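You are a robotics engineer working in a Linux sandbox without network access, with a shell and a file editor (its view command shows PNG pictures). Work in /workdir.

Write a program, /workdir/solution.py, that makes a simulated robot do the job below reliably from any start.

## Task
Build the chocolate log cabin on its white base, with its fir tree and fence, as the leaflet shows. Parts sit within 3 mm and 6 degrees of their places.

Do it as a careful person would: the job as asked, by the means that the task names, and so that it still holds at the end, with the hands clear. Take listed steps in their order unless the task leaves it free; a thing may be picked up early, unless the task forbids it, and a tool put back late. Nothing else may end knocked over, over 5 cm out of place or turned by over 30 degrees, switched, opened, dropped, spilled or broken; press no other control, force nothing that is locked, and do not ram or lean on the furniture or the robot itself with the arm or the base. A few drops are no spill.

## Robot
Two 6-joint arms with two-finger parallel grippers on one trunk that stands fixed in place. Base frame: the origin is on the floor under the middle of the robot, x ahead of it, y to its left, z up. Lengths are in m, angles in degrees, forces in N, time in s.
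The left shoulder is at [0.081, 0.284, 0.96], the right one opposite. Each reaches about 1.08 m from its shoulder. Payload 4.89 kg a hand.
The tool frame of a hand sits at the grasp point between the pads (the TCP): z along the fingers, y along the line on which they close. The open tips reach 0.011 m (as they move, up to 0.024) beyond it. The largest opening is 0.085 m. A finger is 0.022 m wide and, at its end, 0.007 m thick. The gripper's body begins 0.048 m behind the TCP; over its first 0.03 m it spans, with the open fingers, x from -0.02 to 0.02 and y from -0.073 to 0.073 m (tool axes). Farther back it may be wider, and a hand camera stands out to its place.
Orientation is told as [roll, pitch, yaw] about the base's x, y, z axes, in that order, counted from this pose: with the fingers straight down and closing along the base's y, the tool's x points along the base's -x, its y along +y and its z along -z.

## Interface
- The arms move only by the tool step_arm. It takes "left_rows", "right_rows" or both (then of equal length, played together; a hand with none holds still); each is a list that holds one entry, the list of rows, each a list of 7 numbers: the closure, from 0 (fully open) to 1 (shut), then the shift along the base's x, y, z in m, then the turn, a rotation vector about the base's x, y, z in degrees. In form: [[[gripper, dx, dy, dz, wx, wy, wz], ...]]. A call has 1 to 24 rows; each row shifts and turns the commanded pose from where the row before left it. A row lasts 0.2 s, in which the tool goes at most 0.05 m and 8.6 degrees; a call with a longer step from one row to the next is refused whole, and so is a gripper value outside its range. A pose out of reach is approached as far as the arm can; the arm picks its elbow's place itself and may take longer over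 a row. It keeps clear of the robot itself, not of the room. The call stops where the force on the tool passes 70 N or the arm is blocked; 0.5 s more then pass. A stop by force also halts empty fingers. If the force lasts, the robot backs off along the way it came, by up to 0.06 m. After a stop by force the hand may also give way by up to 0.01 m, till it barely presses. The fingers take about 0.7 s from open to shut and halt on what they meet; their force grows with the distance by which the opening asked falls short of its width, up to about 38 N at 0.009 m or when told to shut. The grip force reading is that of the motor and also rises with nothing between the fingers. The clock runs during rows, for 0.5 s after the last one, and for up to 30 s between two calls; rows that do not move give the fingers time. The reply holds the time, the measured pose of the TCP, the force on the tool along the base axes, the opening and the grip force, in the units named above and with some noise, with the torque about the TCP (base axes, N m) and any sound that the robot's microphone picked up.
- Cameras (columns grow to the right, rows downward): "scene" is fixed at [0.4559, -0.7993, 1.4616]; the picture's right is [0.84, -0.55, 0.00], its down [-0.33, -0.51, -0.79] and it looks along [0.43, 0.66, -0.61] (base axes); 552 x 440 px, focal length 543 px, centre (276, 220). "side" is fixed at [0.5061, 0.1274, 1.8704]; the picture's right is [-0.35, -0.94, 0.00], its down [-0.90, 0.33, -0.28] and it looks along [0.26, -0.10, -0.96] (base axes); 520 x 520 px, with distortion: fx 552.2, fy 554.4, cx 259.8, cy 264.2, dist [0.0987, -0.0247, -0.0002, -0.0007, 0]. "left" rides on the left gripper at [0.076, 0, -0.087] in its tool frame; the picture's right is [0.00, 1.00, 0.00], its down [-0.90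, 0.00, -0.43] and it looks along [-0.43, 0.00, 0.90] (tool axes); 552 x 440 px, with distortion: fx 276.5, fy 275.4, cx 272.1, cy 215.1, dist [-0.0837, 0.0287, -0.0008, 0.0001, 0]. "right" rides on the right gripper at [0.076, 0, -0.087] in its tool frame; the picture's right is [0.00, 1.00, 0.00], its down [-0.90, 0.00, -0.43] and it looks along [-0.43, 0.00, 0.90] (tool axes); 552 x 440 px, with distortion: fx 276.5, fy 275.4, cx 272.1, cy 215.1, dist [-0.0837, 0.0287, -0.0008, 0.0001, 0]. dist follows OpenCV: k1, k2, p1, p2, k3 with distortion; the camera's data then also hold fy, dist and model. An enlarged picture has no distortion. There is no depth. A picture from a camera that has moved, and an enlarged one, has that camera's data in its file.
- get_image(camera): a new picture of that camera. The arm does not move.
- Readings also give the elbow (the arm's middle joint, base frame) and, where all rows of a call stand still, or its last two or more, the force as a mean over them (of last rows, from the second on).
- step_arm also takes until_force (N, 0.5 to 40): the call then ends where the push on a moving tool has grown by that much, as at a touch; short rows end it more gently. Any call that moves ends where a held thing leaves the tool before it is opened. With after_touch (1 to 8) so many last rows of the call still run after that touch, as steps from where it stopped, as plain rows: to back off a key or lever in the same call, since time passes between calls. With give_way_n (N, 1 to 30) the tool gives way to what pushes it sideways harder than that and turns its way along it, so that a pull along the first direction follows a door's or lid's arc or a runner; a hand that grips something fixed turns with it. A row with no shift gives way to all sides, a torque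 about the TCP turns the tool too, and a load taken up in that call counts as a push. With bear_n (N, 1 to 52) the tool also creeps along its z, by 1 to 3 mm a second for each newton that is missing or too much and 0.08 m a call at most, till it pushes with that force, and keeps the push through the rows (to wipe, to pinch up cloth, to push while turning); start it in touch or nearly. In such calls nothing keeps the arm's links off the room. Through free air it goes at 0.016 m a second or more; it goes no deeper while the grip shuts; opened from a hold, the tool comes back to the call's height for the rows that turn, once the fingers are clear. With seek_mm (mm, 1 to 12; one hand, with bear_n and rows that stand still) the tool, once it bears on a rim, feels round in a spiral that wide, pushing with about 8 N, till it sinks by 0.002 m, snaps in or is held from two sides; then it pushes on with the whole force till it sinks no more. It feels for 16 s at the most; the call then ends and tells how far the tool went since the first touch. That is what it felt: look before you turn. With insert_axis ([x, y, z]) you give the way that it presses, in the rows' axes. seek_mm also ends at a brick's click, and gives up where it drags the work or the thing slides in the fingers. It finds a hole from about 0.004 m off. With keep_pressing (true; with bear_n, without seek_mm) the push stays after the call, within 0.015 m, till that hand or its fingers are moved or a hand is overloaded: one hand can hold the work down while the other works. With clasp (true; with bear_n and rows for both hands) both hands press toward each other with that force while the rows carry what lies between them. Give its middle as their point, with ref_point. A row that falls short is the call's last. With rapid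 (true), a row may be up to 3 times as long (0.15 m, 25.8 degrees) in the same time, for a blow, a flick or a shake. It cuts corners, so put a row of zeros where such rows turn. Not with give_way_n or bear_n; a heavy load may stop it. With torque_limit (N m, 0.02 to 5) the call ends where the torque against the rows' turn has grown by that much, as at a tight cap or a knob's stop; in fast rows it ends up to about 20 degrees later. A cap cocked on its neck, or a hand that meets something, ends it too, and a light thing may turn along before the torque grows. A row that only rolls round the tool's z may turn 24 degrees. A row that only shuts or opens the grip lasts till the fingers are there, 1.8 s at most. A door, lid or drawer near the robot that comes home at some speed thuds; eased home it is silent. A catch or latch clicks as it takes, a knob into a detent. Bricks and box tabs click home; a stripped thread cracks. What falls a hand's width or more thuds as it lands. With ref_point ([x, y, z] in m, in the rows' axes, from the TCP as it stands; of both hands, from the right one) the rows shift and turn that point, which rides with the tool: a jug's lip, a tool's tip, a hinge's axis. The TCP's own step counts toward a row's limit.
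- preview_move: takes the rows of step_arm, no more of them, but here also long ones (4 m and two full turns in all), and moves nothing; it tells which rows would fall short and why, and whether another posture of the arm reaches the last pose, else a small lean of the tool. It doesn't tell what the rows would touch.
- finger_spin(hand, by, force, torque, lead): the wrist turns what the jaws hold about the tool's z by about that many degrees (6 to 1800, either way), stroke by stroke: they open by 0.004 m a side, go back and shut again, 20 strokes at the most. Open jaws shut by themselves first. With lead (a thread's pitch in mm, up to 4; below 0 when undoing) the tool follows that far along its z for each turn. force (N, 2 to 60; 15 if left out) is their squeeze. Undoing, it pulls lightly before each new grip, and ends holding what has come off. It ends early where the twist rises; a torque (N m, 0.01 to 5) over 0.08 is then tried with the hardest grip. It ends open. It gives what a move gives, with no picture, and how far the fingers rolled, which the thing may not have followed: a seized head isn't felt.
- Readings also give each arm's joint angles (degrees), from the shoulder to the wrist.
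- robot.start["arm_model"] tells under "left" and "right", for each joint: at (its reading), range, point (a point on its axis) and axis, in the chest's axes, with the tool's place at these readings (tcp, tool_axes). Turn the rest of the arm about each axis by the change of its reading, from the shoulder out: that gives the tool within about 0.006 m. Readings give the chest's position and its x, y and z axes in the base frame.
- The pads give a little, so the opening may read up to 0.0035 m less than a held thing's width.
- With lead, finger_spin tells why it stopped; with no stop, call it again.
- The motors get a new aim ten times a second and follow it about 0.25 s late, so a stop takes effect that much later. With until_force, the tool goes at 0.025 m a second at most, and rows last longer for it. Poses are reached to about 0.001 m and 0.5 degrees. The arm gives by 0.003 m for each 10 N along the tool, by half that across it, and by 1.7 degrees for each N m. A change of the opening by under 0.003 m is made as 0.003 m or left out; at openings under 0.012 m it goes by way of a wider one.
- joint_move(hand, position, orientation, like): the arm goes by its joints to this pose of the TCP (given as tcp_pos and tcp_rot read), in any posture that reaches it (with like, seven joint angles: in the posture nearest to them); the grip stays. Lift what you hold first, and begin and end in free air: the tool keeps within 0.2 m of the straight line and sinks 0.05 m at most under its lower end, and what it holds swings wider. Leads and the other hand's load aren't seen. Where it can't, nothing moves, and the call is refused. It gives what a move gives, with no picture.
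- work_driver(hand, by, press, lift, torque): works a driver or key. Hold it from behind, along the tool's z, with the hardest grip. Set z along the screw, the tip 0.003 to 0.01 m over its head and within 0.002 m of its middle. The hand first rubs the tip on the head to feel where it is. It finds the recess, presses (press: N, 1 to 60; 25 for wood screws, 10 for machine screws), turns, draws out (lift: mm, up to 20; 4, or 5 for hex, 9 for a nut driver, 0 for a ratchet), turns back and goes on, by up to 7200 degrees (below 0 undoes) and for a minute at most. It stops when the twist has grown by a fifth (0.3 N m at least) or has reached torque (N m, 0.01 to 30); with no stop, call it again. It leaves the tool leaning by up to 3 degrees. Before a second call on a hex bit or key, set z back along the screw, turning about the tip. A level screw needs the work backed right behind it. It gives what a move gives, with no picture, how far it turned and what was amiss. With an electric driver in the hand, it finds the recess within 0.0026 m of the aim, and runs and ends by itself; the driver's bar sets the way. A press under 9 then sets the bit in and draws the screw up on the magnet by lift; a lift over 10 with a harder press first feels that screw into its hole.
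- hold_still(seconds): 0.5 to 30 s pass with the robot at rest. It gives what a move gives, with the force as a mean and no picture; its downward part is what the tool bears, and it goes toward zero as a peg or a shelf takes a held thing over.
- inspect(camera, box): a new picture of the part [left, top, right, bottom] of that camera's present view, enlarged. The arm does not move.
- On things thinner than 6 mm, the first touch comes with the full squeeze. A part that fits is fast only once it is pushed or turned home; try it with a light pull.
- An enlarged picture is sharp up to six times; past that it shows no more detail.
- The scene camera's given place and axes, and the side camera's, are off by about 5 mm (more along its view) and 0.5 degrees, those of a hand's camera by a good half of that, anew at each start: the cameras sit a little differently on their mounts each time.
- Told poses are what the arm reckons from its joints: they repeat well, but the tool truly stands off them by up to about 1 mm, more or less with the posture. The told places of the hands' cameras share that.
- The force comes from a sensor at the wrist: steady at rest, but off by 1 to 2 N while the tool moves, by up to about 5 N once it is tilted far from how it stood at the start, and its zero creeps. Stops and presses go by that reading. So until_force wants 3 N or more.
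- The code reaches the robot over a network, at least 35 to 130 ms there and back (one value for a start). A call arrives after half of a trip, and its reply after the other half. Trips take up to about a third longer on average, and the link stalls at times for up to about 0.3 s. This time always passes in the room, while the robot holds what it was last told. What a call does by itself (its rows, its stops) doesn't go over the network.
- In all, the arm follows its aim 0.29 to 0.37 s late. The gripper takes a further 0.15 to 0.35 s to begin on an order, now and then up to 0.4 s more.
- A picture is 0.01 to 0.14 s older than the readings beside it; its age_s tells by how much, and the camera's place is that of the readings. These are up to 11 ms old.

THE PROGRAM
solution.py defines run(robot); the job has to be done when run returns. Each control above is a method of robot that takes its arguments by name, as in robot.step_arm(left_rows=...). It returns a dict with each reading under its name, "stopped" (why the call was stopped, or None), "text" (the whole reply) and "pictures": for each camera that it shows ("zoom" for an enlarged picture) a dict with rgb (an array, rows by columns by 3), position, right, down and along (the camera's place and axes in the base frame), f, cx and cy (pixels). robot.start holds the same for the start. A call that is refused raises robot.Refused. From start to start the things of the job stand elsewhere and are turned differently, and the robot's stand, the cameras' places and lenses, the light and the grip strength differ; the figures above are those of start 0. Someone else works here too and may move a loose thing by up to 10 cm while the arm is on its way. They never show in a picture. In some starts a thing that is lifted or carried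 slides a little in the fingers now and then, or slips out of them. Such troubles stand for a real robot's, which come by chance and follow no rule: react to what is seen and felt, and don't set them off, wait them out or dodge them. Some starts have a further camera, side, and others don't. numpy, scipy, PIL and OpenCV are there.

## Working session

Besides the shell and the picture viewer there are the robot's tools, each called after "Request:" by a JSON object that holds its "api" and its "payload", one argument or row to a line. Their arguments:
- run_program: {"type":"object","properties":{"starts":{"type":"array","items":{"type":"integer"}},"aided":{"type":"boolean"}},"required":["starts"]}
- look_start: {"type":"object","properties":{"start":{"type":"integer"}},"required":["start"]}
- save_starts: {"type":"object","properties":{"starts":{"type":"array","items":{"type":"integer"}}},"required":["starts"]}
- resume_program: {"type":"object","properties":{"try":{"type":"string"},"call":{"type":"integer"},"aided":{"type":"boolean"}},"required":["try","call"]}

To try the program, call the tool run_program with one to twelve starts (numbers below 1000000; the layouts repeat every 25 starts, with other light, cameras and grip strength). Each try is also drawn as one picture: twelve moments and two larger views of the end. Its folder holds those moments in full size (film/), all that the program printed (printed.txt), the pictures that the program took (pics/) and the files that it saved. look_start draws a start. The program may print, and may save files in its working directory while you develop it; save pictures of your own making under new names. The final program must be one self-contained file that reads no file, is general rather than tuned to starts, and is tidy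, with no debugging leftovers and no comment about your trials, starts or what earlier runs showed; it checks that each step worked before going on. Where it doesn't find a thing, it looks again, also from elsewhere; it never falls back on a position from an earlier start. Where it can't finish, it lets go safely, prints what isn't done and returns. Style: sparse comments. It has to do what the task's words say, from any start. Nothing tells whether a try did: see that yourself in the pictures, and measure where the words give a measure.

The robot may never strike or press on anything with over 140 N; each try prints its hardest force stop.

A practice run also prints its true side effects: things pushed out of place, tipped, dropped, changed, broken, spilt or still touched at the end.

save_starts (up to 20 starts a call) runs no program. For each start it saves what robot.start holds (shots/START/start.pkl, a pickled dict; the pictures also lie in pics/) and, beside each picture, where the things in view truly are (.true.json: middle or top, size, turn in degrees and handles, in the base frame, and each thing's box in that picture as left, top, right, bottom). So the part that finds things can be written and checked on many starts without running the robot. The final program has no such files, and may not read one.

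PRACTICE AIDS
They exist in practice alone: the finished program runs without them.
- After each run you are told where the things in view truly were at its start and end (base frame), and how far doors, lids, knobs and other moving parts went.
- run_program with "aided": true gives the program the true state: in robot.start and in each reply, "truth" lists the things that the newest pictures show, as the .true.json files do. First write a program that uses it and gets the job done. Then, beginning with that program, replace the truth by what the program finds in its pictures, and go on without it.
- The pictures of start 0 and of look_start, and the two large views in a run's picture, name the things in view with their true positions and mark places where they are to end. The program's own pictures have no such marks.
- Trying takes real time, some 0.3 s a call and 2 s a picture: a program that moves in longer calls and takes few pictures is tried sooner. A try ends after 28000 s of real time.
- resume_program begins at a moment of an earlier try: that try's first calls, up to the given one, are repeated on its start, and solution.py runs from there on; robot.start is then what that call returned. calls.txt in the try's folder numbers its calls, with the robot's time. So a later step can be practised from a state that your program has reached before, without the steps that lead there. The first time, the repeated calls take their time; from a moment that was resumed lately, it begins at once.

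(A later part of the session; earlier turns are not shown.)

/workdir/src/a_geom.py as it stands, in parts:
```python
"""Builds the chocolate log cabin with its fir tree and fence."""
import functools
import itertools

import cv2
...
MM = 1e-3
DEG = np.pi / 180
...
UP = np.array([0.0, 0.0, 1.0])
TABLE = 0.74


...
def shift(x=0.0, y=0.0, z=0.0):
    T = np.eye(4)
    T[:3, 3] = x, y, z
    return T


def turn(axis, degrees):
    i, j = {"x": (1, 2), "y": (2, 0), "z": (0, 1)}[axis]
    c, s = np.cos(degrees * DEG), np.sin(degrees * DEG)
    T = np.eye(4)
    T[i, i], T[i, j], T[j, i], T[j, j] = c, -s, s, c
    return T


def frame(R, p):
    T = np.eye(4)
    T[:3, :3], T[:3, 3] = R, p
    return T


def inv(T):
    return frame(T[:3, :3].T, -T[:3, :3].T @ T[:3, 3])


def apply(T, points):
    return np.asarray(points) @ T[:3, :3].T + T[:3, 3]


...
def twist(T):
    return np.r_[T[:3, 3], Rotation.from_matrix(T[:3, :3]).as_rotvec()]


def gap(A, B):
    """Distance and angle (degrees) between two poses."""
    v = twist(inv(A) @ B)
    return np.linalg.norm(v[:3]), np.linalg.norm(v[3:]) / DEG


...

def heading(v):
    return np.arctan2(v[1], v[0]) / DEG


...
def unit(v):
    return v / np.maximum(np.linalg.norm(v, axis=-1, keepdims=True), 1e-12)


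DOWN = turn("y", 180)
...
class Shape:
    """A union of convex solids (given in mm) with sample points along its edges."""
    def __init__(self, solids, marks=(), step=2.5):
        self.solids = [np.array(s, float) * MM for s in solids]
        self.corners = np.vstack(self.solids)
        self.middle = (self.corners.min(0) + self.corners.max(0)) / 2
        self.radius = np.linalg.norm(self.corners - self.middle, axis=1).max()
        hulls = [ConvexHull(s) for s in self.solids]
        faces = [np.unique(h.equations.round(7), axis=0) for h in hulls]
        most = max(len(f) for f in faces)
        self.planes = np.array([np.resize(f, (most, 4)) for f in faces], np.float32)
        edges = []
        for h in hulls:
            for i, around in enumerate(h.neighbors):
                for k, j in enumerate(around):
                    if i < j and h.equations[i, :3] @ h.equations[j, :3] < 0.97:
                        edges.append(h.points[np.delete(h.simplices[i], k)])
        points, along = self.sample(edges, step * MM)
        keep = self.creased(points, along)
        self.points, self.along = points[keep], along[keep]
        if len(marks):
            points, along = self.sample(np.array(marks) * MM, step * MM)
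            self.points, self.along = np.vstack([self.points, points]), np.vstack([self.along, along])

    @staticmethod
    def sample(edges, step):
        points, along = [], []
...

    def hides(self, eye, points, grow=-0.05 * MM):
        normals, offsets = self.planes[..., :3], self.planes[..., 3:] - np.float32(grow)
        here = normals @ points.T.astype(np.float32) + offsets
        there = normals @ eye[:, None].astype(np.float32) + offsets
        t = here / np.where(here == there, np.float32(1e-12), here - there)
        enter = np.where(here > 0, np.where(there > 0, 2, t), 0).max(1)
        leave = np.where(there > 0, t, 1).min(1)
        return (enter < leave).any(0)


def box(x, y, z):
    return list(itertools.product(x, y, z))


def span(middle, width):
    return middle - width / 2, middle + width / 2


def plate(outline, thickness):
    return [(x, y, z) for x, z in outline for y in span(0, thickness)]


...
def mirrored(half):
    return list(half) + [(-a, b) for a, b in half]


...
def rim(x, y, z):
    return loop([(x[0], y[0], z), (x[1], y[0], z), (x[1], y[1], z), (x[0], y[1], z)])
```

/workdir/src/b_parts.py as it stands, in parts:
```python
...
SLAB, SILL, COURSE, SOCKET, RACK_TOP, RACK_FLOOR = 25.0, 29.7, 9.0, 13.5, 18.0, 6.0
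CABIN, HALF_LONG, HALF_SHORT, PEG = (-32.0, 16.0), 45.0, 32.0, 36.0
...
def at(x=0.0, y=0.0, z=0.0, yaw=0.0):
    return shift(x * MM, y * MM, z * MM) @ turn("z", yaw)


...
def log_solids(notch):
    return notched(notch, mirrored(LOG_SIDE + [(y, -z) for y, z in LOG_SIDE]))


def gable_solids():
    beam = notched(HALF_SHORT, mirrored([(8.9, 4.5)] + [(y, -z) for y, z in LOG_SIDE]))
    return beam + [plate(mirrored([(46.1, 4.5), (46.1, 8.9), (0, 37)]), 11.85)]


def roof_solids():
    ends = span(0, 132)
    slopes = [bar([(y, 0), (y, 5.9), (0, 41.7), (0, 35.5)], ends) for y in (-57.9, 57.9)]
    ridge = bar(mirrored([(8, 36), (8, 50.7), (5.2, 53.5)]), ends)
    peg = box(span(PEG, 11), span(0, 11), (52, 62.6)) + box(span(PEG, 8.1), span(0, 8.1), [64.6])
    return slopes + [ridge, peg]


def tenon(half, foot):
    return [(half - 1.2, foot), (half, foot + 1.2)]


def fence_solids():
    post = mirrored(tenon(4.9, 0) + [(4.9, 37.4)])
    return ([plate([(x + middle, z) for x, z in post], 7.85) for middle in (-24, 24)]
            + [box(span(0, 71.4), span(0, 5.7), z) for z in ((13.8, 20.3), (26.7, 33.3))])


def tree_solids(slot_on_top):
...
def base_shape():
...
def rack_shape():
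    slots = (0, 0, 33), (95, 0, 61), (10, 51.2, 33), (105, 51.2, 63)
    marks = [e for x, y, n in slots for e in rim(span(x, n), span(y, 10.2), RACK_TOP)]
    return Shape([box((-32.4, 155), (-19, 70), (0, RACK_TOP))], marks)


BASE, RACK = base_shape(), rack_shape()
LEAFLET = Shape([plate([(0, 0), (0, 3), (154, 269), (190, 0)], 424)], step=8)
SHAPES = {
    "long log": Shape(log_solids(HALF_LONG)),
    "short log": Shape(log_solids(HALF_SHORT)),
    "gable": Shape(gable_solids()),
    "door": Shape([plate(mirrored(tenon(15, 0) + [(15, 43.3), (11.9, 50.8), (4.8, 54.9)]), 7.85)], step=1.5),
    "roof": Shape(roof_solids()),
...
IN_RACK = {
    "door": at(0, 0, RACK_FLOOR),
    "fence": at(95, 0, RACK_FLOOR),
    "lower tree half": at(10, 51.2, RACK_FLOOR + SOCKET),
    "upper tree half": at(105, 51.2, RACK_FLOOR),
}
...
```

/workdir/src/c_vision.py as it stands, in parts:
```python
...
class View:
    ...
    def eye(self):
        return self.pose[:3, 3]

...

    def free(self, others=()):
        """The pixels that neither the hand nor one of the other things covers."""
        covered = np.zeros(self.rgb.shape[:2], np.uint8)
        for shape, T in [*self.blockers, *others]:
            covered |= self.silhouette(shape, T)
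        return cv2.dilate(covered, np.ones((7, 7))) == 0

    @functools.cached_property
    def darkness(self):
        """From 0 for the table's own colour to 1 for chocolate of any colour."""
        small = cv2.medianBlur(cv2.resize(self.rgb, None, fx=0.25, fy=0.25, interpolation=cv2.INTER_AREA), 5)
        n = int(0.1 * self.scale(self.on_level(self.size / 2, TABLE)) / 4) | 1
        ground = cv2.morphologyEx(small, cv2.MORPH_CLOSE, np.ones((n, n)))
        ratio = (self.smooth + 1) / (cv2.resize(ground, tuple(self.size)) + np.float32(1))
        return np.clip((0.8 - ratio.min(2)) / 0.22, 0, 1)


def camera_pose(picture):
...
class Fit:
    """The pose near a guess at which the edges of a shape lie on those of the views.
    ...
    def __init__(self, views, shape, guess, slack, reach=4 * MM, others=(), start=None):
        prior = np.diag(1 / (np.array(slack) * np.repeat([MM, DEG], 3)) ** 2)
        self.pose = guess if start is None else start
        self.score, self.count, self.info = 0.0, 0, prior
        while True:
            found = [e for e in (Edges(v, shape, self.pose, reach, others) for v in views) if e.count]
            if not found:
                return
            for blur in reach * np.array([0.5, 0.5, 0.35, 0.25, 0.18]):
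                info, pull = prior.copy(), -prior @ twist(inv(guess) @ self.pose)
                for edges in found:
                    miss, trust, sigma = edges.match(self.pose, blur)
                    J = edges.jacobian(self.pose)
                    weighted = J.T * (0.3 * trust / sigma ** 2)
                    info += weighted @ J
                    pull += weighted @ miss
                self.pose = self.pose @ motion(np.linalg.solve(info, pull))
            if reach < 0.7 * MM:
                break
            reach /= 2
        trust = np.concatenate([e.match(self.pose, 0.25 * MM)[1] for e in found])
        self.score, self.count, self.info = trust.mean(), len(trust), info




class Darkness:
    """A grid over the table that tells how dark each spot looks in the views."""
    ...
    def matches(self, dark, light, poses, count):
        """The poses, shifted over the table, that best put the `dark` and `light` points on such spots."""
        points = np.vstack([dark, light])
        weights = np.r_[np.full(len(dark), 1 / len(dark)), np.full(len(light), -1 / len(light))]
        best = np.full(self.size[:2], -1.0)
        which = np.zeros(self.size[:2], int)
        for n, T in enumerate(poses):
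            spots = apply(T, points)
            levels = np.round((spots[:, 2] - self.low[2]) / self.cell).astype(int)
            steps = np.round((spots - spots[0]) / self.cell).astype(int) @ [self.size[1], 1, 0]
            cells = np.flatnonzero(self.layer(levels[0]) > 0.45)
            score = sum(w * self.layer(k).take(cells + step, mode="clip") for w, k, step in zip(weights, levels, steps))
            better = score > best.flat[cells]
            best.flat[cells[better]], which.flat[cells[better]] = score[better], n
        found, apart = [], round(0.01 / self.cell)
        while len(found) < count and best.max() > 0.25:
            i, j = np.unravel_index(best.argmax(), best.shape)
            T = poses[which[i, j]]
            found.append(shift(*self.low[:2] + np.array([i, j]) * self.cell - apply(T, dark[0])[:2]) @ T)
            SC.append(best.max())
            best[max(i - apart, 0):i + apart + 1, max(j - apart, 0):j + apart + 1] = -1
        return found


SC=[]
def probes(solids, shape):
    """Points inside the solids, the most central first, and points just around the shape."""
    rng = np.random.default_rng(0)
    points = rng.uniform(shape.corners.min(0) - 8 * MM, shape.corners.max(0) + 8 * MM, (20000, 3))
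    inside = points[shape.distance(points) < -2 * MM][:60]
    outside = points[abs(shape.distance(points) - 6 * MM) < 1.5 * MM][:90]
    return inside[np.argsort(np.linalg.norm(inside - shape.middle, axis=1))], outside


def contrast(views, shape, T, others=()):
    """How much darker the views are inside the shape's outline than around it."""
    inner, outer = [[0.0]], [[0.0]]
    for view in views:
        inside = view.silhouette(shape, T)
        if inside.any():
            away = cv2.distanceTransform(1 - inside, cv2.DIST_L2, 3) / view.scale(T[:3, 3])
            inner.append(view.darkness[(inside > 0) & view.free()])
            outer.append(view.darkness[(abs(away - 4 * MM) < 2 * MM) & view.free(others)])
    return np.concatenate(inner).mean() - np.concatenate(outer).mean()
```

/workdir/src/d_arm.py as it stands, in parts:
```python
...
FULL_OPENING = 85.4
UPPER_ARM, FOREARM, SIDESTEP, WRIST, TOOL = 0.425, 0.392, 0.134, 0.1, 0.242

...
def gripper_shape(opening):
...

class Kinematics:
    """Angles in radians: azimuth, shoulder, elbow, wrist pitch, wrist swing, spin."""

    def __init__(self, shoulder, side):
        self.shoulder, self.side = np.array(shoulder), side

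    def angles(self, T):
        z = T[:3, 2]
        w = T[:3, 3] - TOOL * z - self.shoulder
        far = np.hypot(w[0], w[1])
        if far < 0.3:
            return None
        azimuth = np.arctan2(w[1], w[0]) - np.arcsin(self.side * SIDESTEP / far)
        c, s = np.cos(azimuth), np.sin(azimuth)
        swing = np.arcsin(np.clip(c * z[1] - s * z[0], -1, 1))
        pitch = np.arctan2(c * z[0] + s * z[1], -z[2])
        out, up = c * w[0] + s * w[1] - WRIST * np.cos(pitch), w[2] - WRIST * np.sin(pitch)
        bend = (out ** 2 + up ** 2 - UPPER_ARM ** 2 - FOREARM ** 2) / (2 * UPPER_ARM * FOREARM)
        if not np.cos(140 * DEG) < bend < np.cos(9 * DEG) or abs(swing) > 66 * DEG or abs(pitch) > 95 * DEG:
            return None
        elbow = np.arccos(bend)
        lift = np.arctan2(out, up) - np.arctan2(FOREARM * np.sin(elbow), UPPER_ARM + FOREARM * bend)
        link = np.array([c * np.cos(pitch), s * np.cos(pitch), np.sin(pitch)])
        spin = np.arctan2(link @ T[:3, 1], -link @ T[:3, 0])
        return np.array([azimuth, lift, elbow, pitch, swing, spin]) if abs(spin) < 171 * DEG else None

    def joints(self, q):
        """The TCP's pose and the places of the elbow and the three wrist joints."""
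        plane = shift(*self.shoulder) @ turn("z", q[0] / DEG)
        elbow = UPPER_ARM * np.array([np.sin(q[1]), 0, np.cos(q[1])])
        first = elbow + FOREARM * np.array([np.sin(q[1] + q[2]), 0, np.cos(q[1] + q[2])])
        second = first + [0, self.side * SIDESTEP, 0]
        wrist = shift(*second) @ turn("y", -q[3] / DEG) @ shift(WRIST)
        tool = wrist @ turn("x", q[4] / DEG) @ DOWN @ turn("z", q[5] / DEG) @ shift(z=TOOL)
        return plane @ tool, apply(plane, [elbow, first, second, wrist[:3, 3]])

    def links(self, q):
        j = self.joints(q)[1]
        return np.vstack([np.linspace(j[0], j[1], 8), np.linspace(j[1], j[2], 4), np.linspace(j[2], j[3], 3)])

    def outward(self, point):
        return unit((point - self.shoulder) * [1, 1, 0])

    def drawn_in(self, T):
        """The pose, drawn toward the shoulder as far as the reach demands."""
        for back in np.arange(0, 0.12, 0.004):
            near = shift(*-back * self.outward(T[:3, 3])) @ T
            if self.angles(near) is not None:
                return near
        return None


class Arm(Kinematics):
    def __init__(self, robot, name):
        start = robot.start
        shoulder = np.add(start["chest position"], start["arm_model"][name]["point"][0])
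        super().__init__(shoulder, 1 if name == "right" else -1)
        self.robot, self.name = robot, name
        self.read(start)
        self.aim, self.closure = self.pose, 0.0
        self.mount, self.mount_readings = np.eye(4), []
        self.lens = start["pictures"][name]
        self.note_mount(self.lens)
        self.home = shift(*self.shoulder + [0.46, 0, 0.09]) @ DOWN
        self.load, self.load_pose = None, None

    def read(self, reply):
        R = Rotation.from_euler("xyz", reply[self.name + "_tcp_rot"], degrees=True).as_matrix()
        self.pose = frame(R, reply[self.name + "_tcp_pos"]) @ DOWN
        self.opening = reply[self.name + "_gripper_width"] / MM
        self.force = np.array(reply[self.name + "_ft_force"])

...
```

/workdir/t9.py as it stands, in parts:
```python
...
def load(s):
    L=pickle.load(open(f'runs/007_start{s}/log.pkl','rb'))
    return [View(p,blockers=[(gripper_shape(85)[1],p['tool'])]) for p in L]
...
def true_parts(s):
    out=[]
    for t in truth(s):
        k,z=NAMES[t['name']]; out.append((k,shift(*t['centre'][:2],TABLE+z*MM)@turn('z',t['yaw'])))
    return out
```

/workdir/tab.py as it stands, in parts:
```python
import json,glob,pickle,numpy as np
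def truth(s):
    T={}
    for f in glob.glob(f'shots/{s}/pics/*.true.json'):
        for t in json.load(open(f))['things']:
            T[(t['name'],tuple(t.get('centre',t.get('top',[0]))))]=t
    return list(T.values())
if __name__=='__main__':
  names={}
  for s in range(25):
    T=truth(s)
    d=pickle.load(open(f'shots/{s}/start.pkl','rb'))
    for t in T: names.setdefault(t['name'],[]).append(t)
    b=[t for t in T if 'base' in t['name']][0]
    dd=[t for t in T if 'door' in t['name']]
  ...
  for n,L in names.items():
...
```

```bash
cd /workdir && python3 - <<'E'
p='src/c_vision.py'; s=open(p).read()
s=s.replace('''        return np.clip((0.8 - ratio.min(2)) / 0.22, 0, 1)
''','''        least, most = ratio.min(2), ratio.max(2)
        return np.clip((0.62 - least + 0.5 * (1 - least / most)) / 0.25, 0, 1)
''')
a=s.index('def probes('); b=s.index('def contrast(')
s=s[:a]+'''@functools.cache
def probes(shape):
    """Points inside a shape, the most central first, and points just around it."""
    points = np.random.default_rng(0).uniform(shape.corners.min(0) - 8 * MM, shape.corners.max(0) + 8 * MM, (20000, 3))
    distance = shape.distance(points)
    inside, outside = points[distance < -2 * MM][:60], points[abs(distance - 6 * MM) < 1.5 * MM][:100]
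    return inside[np.argsort(np.linalg.norm(inside - shape.middle, axis=1))], outside


'''+s[b:]
open(p,'w').write(s)
E
cat > t11.py <<'E'
from t9 import *
import time
def grid(x,y,z): return np.array(box(x,y,z),float)*MM
def ring(hx,hy,z): return np.vstack([grid(np.linspace(-hx,hx,12),(-hy,hy),[z]),grid((-hx,hx),np.linspace(-hy,hy,8),[z])])
BP=(np.vstack([grid((13,-77),np.linspace(16,60,4),[32]),grid((13,-77),np.linspace(-28,8,4),[32]),ring(124,84,6)]),np.vstack([ring(106,68,25),ring(140,100,0)]))
def onl(u,v): return apply(turn('y',-60),grid(v,u,[2]))
LP=(onl([-162,-81,0,81,162,-180,-144],(35,50,123,138)),np.vstack([onl(np.linspace(-200,200,10),(-15,10,90,-40)),onl([-243,-215,-121,-40,40,121,215,243],(45,133))]))
FLAT=(6,6,2,.3,.3,5)
for s in (0,1,2,3,4,5,8,9,11,18,20,23):
    V=load(s); P=true_parts(s); t=time.time()
    D=Darkness(V,(.5,-.85,TABLE),(1.3,.8,1),.003)
    def best(shape,pr,yaws,n,reach=8*MM,z=0):
        SC.clear()
        C=D.matches(*pr,[shift(z=TABLE+z)@turn('z',a) for a in yaws],n)
        return [Fit(V,shape,T,FLAT,reach) for T in C],C
    F,C=best(BASE,BP,range(0,360,3),3); B=[T for k,T in P if k=='base'][0]
    print(s,'base',np.round(SC,2),[round(f.score,2) for f in F],twist(inv(B)@C[0])/SIX,twist(inv(B)@F[0].pose)/SIX,round(time.time()-t,1))
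    F,C=best(LEAFLET,LP,range(-45,45,2),1)
    print('  leaf',np.round(SC,2),[round(f.score,2) for f in F],twist(C[0])/SIX,twist(inv(C[0])@F[0].pose)/SIX,round(time.time()-t,1))
    pr=[np.vstack([apply(T,probes(SHAPES[k])[i][::2]) for k,T in IN_RACK.items()]) for i in (0,1)]
    F,C=best(RACK,pr,range(0,360,3),2); B=[T for k,T in P if k=='door'][0]
    print('  rack',np.round(SC,2),[round(f.score,2) for f in F],twist(inv(B)@C[0])/SIX,twist(inv(B)@F[0].pose)/SIX,round(time.time()-t,1))
E
python3 t11.py 2>&1 | sed 's/np.float64//g'
```

```text
0 base [0.8  0.72 0.5 ] [(0.42), (0.42), (0.42)] [-4.03  1.93  0.    0.    0.    1.  ] [ 1.16 -1.01 -0.9   0.04 -0.03  0.1 ] 1.1
  leaf [0.71] [(0.29)] [1037.61  -97.13  740.      0.      0.      7.  ] [-0.73 -3.13  1.14  0.   -0.04 -0.02] 1.4
  rack [0.59 0.43] [(0.32), (0.32)] [-2.23  2.26 -6.    0.    0.   -2.  ] [-1.1  -0.49 -9.44  0.4  -0.78 -0.51] 3.2
1 base [0.88 0.65 0.49] [(0.41), (0.27), (0.21)] [ 1.47  1.45  0.    0.    0.   -1.  ] [ 0.08  0.6  -3.1   1.13 -0.1  -0.19] 1.3
  leaf [0.71] [(0.21)] [1046.17   -8.99  740.      0.      0.      5.  ] [-1.55  5.4   0.23  0.11 -0.35 -0.9 ] 1.6
  rack [0.6  0.42] [(0.34), (0.22)] [-3.16  1.13 -6.    0.    0.   -1.  ] [ -0.03   1.96 -15.25   1.1   -0.24  -0.06] 4.1
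2 base [0.85 0.49 0.44] [(0.49), (0.49), (0.25)] [1.86 1.6  0.   0.   0.   2.  ] [ 0.92 -0.36  0.71  0.06  0.73  0.65] 1.2
  leaf [0.67] [(0.3)] [1026.73  -66.4   740.      0.      0.     -3.  ] [-3.32 -1.37  4.5  -0.13  0.04 -0.09] 1.6
  rack [0.63 0.46] [(0.41), (0.3)] [ 2.05  1.6  -6.    0.    0.   -1.  ] [ 1.57 -0.77 -9.62  0.64 -0.34  0.35] 4.0
3 base [0.88 0.55 0.47] [(0.53), (0.53), (0.24)] [-1.93  3.71  0.    0.    0.    1.  ] [-1.02  0.8  -0.41  0.05  0.19  0.  ] 1.2
  leaf [0.61] [(0.26)] [1071.73    5.6   740.      0.      0.     -3.  ] [-4.77 -2.78  3.   -0.36 -0.07 -0.9 ] 1.6
  rack [0.58 0.42] [(0.44), (0.43)] [-1.92  5.23 -6.    0.    0.   -0.  ] [-0.15  1.85 -8.75  0.82 -0.08  0.46] 3.8
4 base [0.87 0.66 0.65] [(0.53), (0.29), (0.53)] [ 3.  3.  0.  0.  0. -0.] [-0.92 -1.51 -1.09  0.21  0.43 -0.03] 1.2
  leaf [0.7] [(0.41)] [1043.77  -93.53  740.      0.      0.     -9.  ] [-4.95 -1.76  2.05  0.34 -0.15  2.01] 1.5
  rack [0.59 0.45] [(0.38), (0.1)] [-2.29  0.01 -6.    0.    0.   -1.  ] [-1.66 -1.51 -9.64  0.2  -0.57 -0.68] 3.7
5 base [0.81 0.52 0.48] [(0.38), (0.38), (0.29)] [ 1.27  1.56  0.    0.    0.   -1.  ] [-1.96 -1.87  4.22 -0.53 -0.13 -0.34] 1.4
  leaf [0.65] [(0.26)] [1042.41    1.7   740.      0.      0.      1.  ] [-3.68  3.17 -2.64  0.05 -0.01  0.29] 1.7
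  rack [0.56 0.42] [(0.39), (0.39)] [-3.7   2.13 -6.    0.    0.   -0.  ] [-0.64 -3.75 -0.94  0.21  0.06  0.71] 4.1
8 base [0.81 0.62 0.45] [(0.45), (0.44), (0.29)] [-2.98  4.2   0.    0.    0.   -1.  ] [-4.12  2.15 -4.9   0.9   0.    0.05] 1.3
  leaf [0.7] [(0.25)] [1069.78  -77.05  740.      0.      0.      3.  ] [ 1.12  1.29 -2.11  0.1  -0.09 -0.6 ] 1.7
  rack [0.57 0.43] [(0.27), (0.07)] [-3.76  3.05 -6.    0.    0.   -1.  ] [ -2.64   1.2  -10.91   0.2    0.8    0.36] 4.0
9 base [0.78 0.73 0.45] [(0.51), (0.51), (0.5)] [-6.64 -5.39  0.    0.    0.    0.  ] [-1.08 -0.79  4.31 -0.03 -0.47  0.31] 1.3
  leaf [0.64] [(0.4)] [1084.41  -55.3   740.      0.      0.      1.  ] [-8.54  0.12  4.14 -0.07 -0.1   1.7 ] 1.6
  rack [0.61 0.43] [(0.38), (0.26)] [-0.69  4.03 -6.    0.    0.   -0.  ] [-0.41  1.39 -5.41  0.59 -0.37  0.1 ] 3.9
11 base [0.86 0.53 0.45] [(0.57), (0.57), (0.26)] [-1.52 -7.84  0.    0.    0.    2.  ] [-1.11 -4.58 -2.08 -0.53  0.32  0.39] 1.2
  leaf [0.68] [(0.33)] [1089.08 -104.46  740.      0.      0.      9.  ] [-0.05 -2.76  2.16  0.46 -0.2   0.67] 1.6
  rack [0.58 0.47] [(0.37), (0.37)] [ 1.08  9.68 -6.    0.    0.   -2.  ] [  4.17   4.47 -10.77   1.02  -0.03   0.51] 3.9
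18 base [0.81 0.59 0.43] [(0.43), (0.44), (0.2)] [ 2.  7.  0.  0.  0. -0.] [ 1.94  1.36  3.76 -0.22 -0.08  0.15] 1.2
  leaf [0.63] [(0.23)] [1112.43 -114.97  740.      0.      0.    -11.  ] [-5.01 -5.91  1.32  0.18  0.05  1.7 ] 1.6
  rack [0.54 0.37] [(0.42), (0.32)] [ 1.28  4.2  -6.    0.    0.    1.  ] [ 2.33 -0.01 -0.68  0.13  0.07  0.16] 3.6
20 base [0.79 0.48 0.46] [(0.41), (0.41), (0.26)] [-2.95  3.05  0.    0.    0.   -0.  ] [-1.06 -1.31  3.79 -0.33 -0.03  0.45] 1.4
  leaf [0.64] [(0.4)] [1055.43   11.03  740.      0.      0.    -11.  ] [-8.28 -1.44  2.77 -0.39 -0.21  0.18] 1.9
  rack [0.63 0.43] [(0.35), (0.23)] [-0.97  4.31 -6.    0.    0.   -0.  ] [-1.96  0.74 -5.39  0.45  0.33  0.06] 4.7
23 base [0.81 0.46 0.46] [(0.53), (0.36), (0.28)] [1.92 2.83 0.   0.   0.   0.  ] [ 0.36  1.89  1.84 -0.17 -0.07  0.27] 1.3
  leaf [0.68] [(0.39)] [1048.06  -78.75  740.      0.      0.     -1.  ] [-9.29 -0.9   4.46  0.23 -0.14  1.58] 1.7
  rack [0.62 0.42] [(0.41), (0.26)] [-3.15  1.76 -6.    0.    0.   -0.  ] [-2.01 -0.12 -5.95  0.53 -0.9  -0.35] 3.7
```

```bash
cd /workdir && cp -r src tmp/src_v0 && python3 - <<'E'
p='src/a_geom.py'; s=open(p).read()
s=s.replace('''import functools
import itertools
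''','''import collections
import dataclasses
import functools
import itertools
''')
s=s.replace('''TABLE = 0.74
''','''UNITS = np.repeat([MM, DEG], 3)
TABLE = 0.74
''')
s=s.replace('''def heading(v):''','''def swivel(T, point, degrees):
    """The pose turned about the vertical through a point."""
    return shift(*point) @ turn("z", degrees) @ shift(*-point) @ T


def heading(v):''')
s=s.replace('''        self.middle = (self.corners.min(0) + self.corners.max(0)) / 2
''','''        self.low, self.high = self.corners.min(0), self.corners.max(0)
        self.middle = (self.low + self.high) / 2
''')
s=s.replace('''np.vstack([self.along, along])

''','''np.vstack([self.along, along])
        self.outline = np.vstack([self.corners, self.points])

''',1)
s=s.replace('''    def hides(self''','''    def nearest(self, points, limit):
        near = ((points > self.low - limit) & (points < self.high + limit)).all(1)
        return min(limit, self.distance(points[near]).min()) if near.any() else limit

    @functools.cached_property
    def probes(self):
        """Points inside the shape, a central one first, and points just around it."""
        points = np.random.default_rng(0).uniform(self.low - 8 * MM, self.high + 8 * MM, (20000, 3))
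        distance = self.distance(points)
        inside, outside = points[distance < -2 * MM][:50], points[abs(distance - 6 * MM) < 1.5 * MM][:80]
        return inside[np.argsort(np.linalg.norm(inside - self.middle, axis=1))], outside

    def hides(self''')
open(p,'w').write(s)

p='src/b_parts.py'; s=open(p).read()
a=s.index('BASE, RACK = ')
s=s[:a]+'''class Kind(Shape):
    """A kind of part. `grips` are the frames whose y it can be pinched along, each with its width there;
    `entry` is the height over its seat at which it meets its neighbours."""

    def __init__(self, name, solids, grips, entry, turns=2, reversible=False, **options):
        super().__init__(solids, **options)
        self.name, self.grips, self.entry = name, grips, entry * MM
        self.symmetries = [turn("x", over) @ turn("z", 360 * k / turns)
                           for over in (0, 180)[:1 + reversible] for k in range(turns)]
        cloud = np.array(box(*np.linspace(self.low, self.high, 30).T))
        self.centre = cloud[self.distance(cloud) < 0.01 * MM].mean(0)

    @functools.cached_property
    def rests(self):
        """The distinct ways to lie steadily on the level z = 0, the upright one first."""
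        rests = []
        for plane in sorted(ConvexHull(self.corners).equations, key=lambda plane: plane[2]):
            if any(T[2, :3] @ S[:3, :3] @ plane[:3] < -0.999 for T in rests for S in self.symmetries):
                continue
            T = frame(Rotation.align_vectors([-UP], [plane[:3]])[0].as_matrix(), -plane[3] * UP)
            corners, centre = apply(T, self.corners), apply(T, self.centre)
            foot = ConvexHull(corners[corners[:, 2] < 0.05 * MM, :2])
            if -(foot.equations @ [*centre[:2], 1]).max() > 0.1 * centre[2]:
                rests.append(T)
        return rests

    def miss(self, T, place):
        """Distance and angle from a place, whichever way round the part is."""
        return min((gap(T @ shift(*self.middle), place @ S @ shift(*self.middle)) for S in self.symmetries),
                   key=lambda miss: miss[1])


ACROSS, ENDWISE, UPRIGHT = np.eye(4), turn("z", 90), turn("x", 90)
LOG_GRIPS = [(turn("x", roll), 18.8 if roll % 90 else 17.8) for roll in (0, 21.5, 58.6, 90, -58.6, -21.5)]

BASE, RACK = base_shape(), rack_shape()
LEAFLET = Shape([plate([(0, 0), (0, 3), (154, 269), (190, 0)], 424)], step=8)
LONG_LOG = Kind("long log", log_solids(HALF_LONG), LOG_GRIPS, 9, reversible=True)
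SHORT_LOG = Kind("short log", log_solids(HALF_SHORT), LOG_GRIPS, 9, reversible=True)
GABLE = Kind("gable", gable_solids(), [(ACROSS, 17.8), (ACROSS, 11.85)], 9)
DOOR = Kind("door", [plate(mirrored(tenon(15, 0) + [(15, 43.3), (11.9, 50.8), (4.8, 54.9)]), 7.85)],
            [(ENDWISE, 30), (ACROSS, 7.85)], SOCKET, step=1.5)
ROOF = Kind("roof", roof_solids(), [(ACROSS, 16)], 5, turns=1)
CHIMNEY = Kind("chimney", [box(span(0, 21), span(0, 21), span(0, 26))], [(ACROSS, 21), (ENDWISE, 21)], 11.5,
               turns=4, reversible=True, marks=[e for z in (-13, 13) for e in rim(span(0, 14), span(0, 14), z)], step=1.5)
LOWER_TREE = Kind("lower tree half", tree_solids(True), [(ACROSS, 7.85)], SOCKET, step=2)
UPPER_TREE = Kind("upper tree half", tree_solids(False), [(ACROSS, 7.85)], 62, step=2)
FENCE = Kind("fence", fence_solids(), [(ACROSS, 5.7)], SOCKET, step=2)
IN_RACK = {DOOR: at(0, 0, RACK_FLOOR), FENCE: at(95, 0, RACK_FLOOR),
           LOWER_TREE: at(10, 51.2, RACK_FLOOR + SOCKET), UPPER_TREE: at(105, 51.2, RACK_FLOOR)}


def leaflet_steps():
    """Each part in the leaflet's order, with its pose on the base."""
    steps = []
    for course, kind in enumerate([LONG_LOG, SHORT_LOG] * 2 + [LONG_LOG, GABLE], 1):
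        for side in (-1, 1):
            place = at(0, side * HALF_SHORT) if kind is LONG_LOG else at(side * HALF_LONG, yaw=90)
            steps.append((kind, at(*CABIN, SILL + course * COURSE) @ place))
    roof = at(*CABIN, SILL + 6 * COURSE + 1.5)
    return steps + [(DOOR, at(-32, -31, SLAB - SOCKET)), (ROOF, roof), (CHIMNEY, roof @ at(PEG, 0, 66.5)),
                    (LOWER_TREE, at(76, 34, SLAB)), (UPPER_TREE, at(76, 34, SLAB, 90)),
                    (FENCE, at(66, -52, SLAB - SOCKET))]


'''
open(p,'w').write(s)

p='src/c_vision.py'; s=open(p).read()
a=s.index('SC=[]'); b=s.index('def contrast(')
s=s[:a]+s[b:]
s=s.replace('            SC.append(best.max())\n','').replace('np.repeat([MM, DEG], 3)','UNITS')
open(p,'w').write(s)

p='src/d_arm.py'; s=open(p).read()
a=s.index('class Kinematics'); b=s.index('class Arm(')
s=s[:a]+'''class Kinematics:
    """A posture is: azimuth, reach and height of the forearm's end, wrist pitch, wrist swing, spin."""

    def __init__(self, shoulder, side):
        self.shoulder, self.side = np.array(shoulder), side
        self.home = shift(*self.shoulder + [0.46, 0, 0.09]) @ DOWN

    def posture(self, T):
        (xx, xy, xz), (yx, yy, yz), (zx, zy, zz) = np.moveaxis(T[..., :3, :3], (-1, -2), (0, 1))
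        x, y, z = np.moveaxis(T[..., :3, 3] - TOOL * T[..., :3, 2] - self.shoulder, -1, 0)
        azimuth = np.arctan2(y, x) - np.arcsin(self.side * SIDESTEP / np.maximum(np.hypot(x, y), SIDESTEP))
        c, s = np.cos(azimuth), np.sin(azimuth)
        pitch, swing = np.arctan2(c * zx + s * zy, -zz), np.arcsin(np.clip(c * zy - s * zx, -1, 1))
        level, steep = np.cos(pitch), np.sin(pitch)
        spin = np.arctan2(level * (c * yx + s * yy) + steep * yz, -level * (c * xx + s * xy) - steep * xz)
        return np.array([azimuth, c * x + s * y - WRIST * level, z - WRIST * steep, pitch, swing, spin])

    def spare_reach(self, T):
        """How much further the arm could stretch at these poses; negative where it can't take them."""
        _, out, up, pitch, swing, spin = self.posture(T)
        fine = (out > 0.28) & (abs(pitch) < 95 * DEG) & (abs(swing) < 66 * DEG)
        spare = np.minimum(STRETCH - np.hypot(out, up), (172 - abs(spin) / DEG) * 2 * MM)
        return np.where(fine, spare, -1)

    def joints(self, q):
        """The TCP's pose, and points along the forearm and the wrist."""
        plane = shift(*self.shoulder) @ turn("z", q[0] / DEG)
        first = np.array([q[1], 0, q[2]])
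        second = first + [0, self.side * SIDESTEP, 0]
        wrist = shift(*second) @ turn("y", -q[3] / DEG) @ shift(WRIST)
        tool = wrist @ turn("x", q[4] / DEG) @ DOWN @ turn("z", q[5] / DEG) @ shift(z=TOOL)
        links = [np.linspace(first / 2, first, 9), np.linspace(first, second, 4), np.linspace(second, wrist[:3, 3], 3)]
        return plane @ tool, apply(plane, np.vstack(links))

    def between(self, A, B):
        """Poses on the way by the joints from A to B, about a row apart."""
        q, r = self.posture(A), self.posture(B)
        poses = [self.joints(p)[0] for p in np.linspace(q, r, 9)]
        rows = 8 * np.max([np.divide(gap(*pair), (0.043, 7.6)) for pair in itertools.pairwise(poses)])
        return [self.joints(p)[0] for p in np.linspace(q, r, int(rows) + 2)[1:]]

    def drawn_in(self, T):
        """The pose, drawn toward the shoulder as far as the reach demands."""
        inward = unit((self.shoulder - T[:3, 3]) * [1, 1, 0])
        for _ in range(40):
            if np.hypot(*self.posture(T)[1:3]) < STRETCH - 2 * MM:
                break
            T = shift(*inward * 3 * MM) @ T
        return T


'''+s[b:]
s=s.replace('UPPER_ARM, FOREARM, SIDESTEP, WRIST, TOOL = 0.425, 0.392, 0.134, 0.1, 0.242','STRETCH, SIDESTEP, WRIST, TOOL, LINK_RADIUS = 0.816, 0.134, 0.1, 0.242, 0.06')
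s=s.replace('''        self.home = shift(*self.shoulder + [0.46, 0, 0.09]) @ DOWN
        self.load''','''        self.load''')
open(p,'w').write(s)
E
cat > t12.py <<'E'
from dev.util import *
for k in dict.fromkeys(k for k,_ in leaflet_steps()):
    print(k.name,k.centre*1000,len(k.outline),[np.round(T[2],3).tolist() for T in k.rests])
print(len(gripper_shape(30)[0].outline),len(BASE.outline))
A=Kinematics([.06,.42,.96],-1); T=shift(.8,.1,.8)@turn('z',40)@turn('y',20)@DOWN
print(gap(A.joints(A.posture(T))[0],T),A.spare_reach(T),A.spare_reach(np.array([[T,T]]*3)).shape,len(A.between(A.home,T)))
E
time python3 t12.py
```

```text
long log [-0.  0. -0.] 772 [[0.0, 0.0, 1.0, 0.009], [0.0, 0.521, 0.854, 0.009], [-0.0, -0.825, 0.565, 0.01], [1.0, 0.0, 0.0, 0.064], [-0.0, -1.0, 0.0, 0.009]]
short log [-0.  0. -0.] 652 [[0.0, 0.0, 1.0, 0.009], [-0.0, -0.521, 0.854, 0.009], [-0.0, -0.825, 0.565, 0.01], [1.0, 0.0, 0.0, 0.051], [-0.0, -1.0, 0.0, 0.009]]
gable [-0.   -0.    6.88] 659 [[0.0, 0.0, 1.0, 0.009], [0.0, 0.996, -0.091, 0.009], [0.52, 0.0, -0.854, 0.032]]
door [ 0.   -0.   25.94] 270 [[0.0, 0.0, 1.0, -0.0], [1.0, 0.0, 0.0, 0.015], [0.0, 1.0, 0.0, 0.004], [-0.0, 0.0, -1.0, 0.055]]
roof [ 0.23 -0.   26.77] 858 [[0.0, 0.0, 1.0, 0.0], [-1.0, 0.0, 0.0, 0.066], [1.0, 0.0, 0.0, 0.066], [0.076, -0.668, -0.74, 0.048], [0.076, 0.668, -0.74, 0.048], [0.113, 0.0, -0.994, 0.061]]
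chimney [-0.  0.  0.] 260 [[0.0, 0.0, 1.0, 0.013], [0.0, 1.0, 0.0, 0.01]]
lower tree half [-0.    0.   16.95] 484 [[0.0, 0.0, 1.0, 0.014], [0.64, 0.0, 0.768, 0.019], [-0.0, -1.0, 0.0, 0.004], [0.944, 0.0, -0.33, 0.03]]
upper tree half [ 0.    0.   27.26] 452 [[0.0, 0.0, 1.0, 0.0], [0.0, 1.0, 0.0, 0.004], [0.944, 0.0, -0.33, 0.03]]
fence [ 0.   -0.   20.62] 524 [[0.0, 0.0, 1.0, -0.0], [0.0, 1.0, 0.0, 0.004], [-0.0, 0.0, -1.0, 0.037]]
1290 2184
(np.float64(1.1102230246251565e-16), np.float64(6.447593254490301e-15)) 0.07189432754193137 (3, 2) 13
real	0m0.824s
user	0m1.038s
sys	0m0.103s
```

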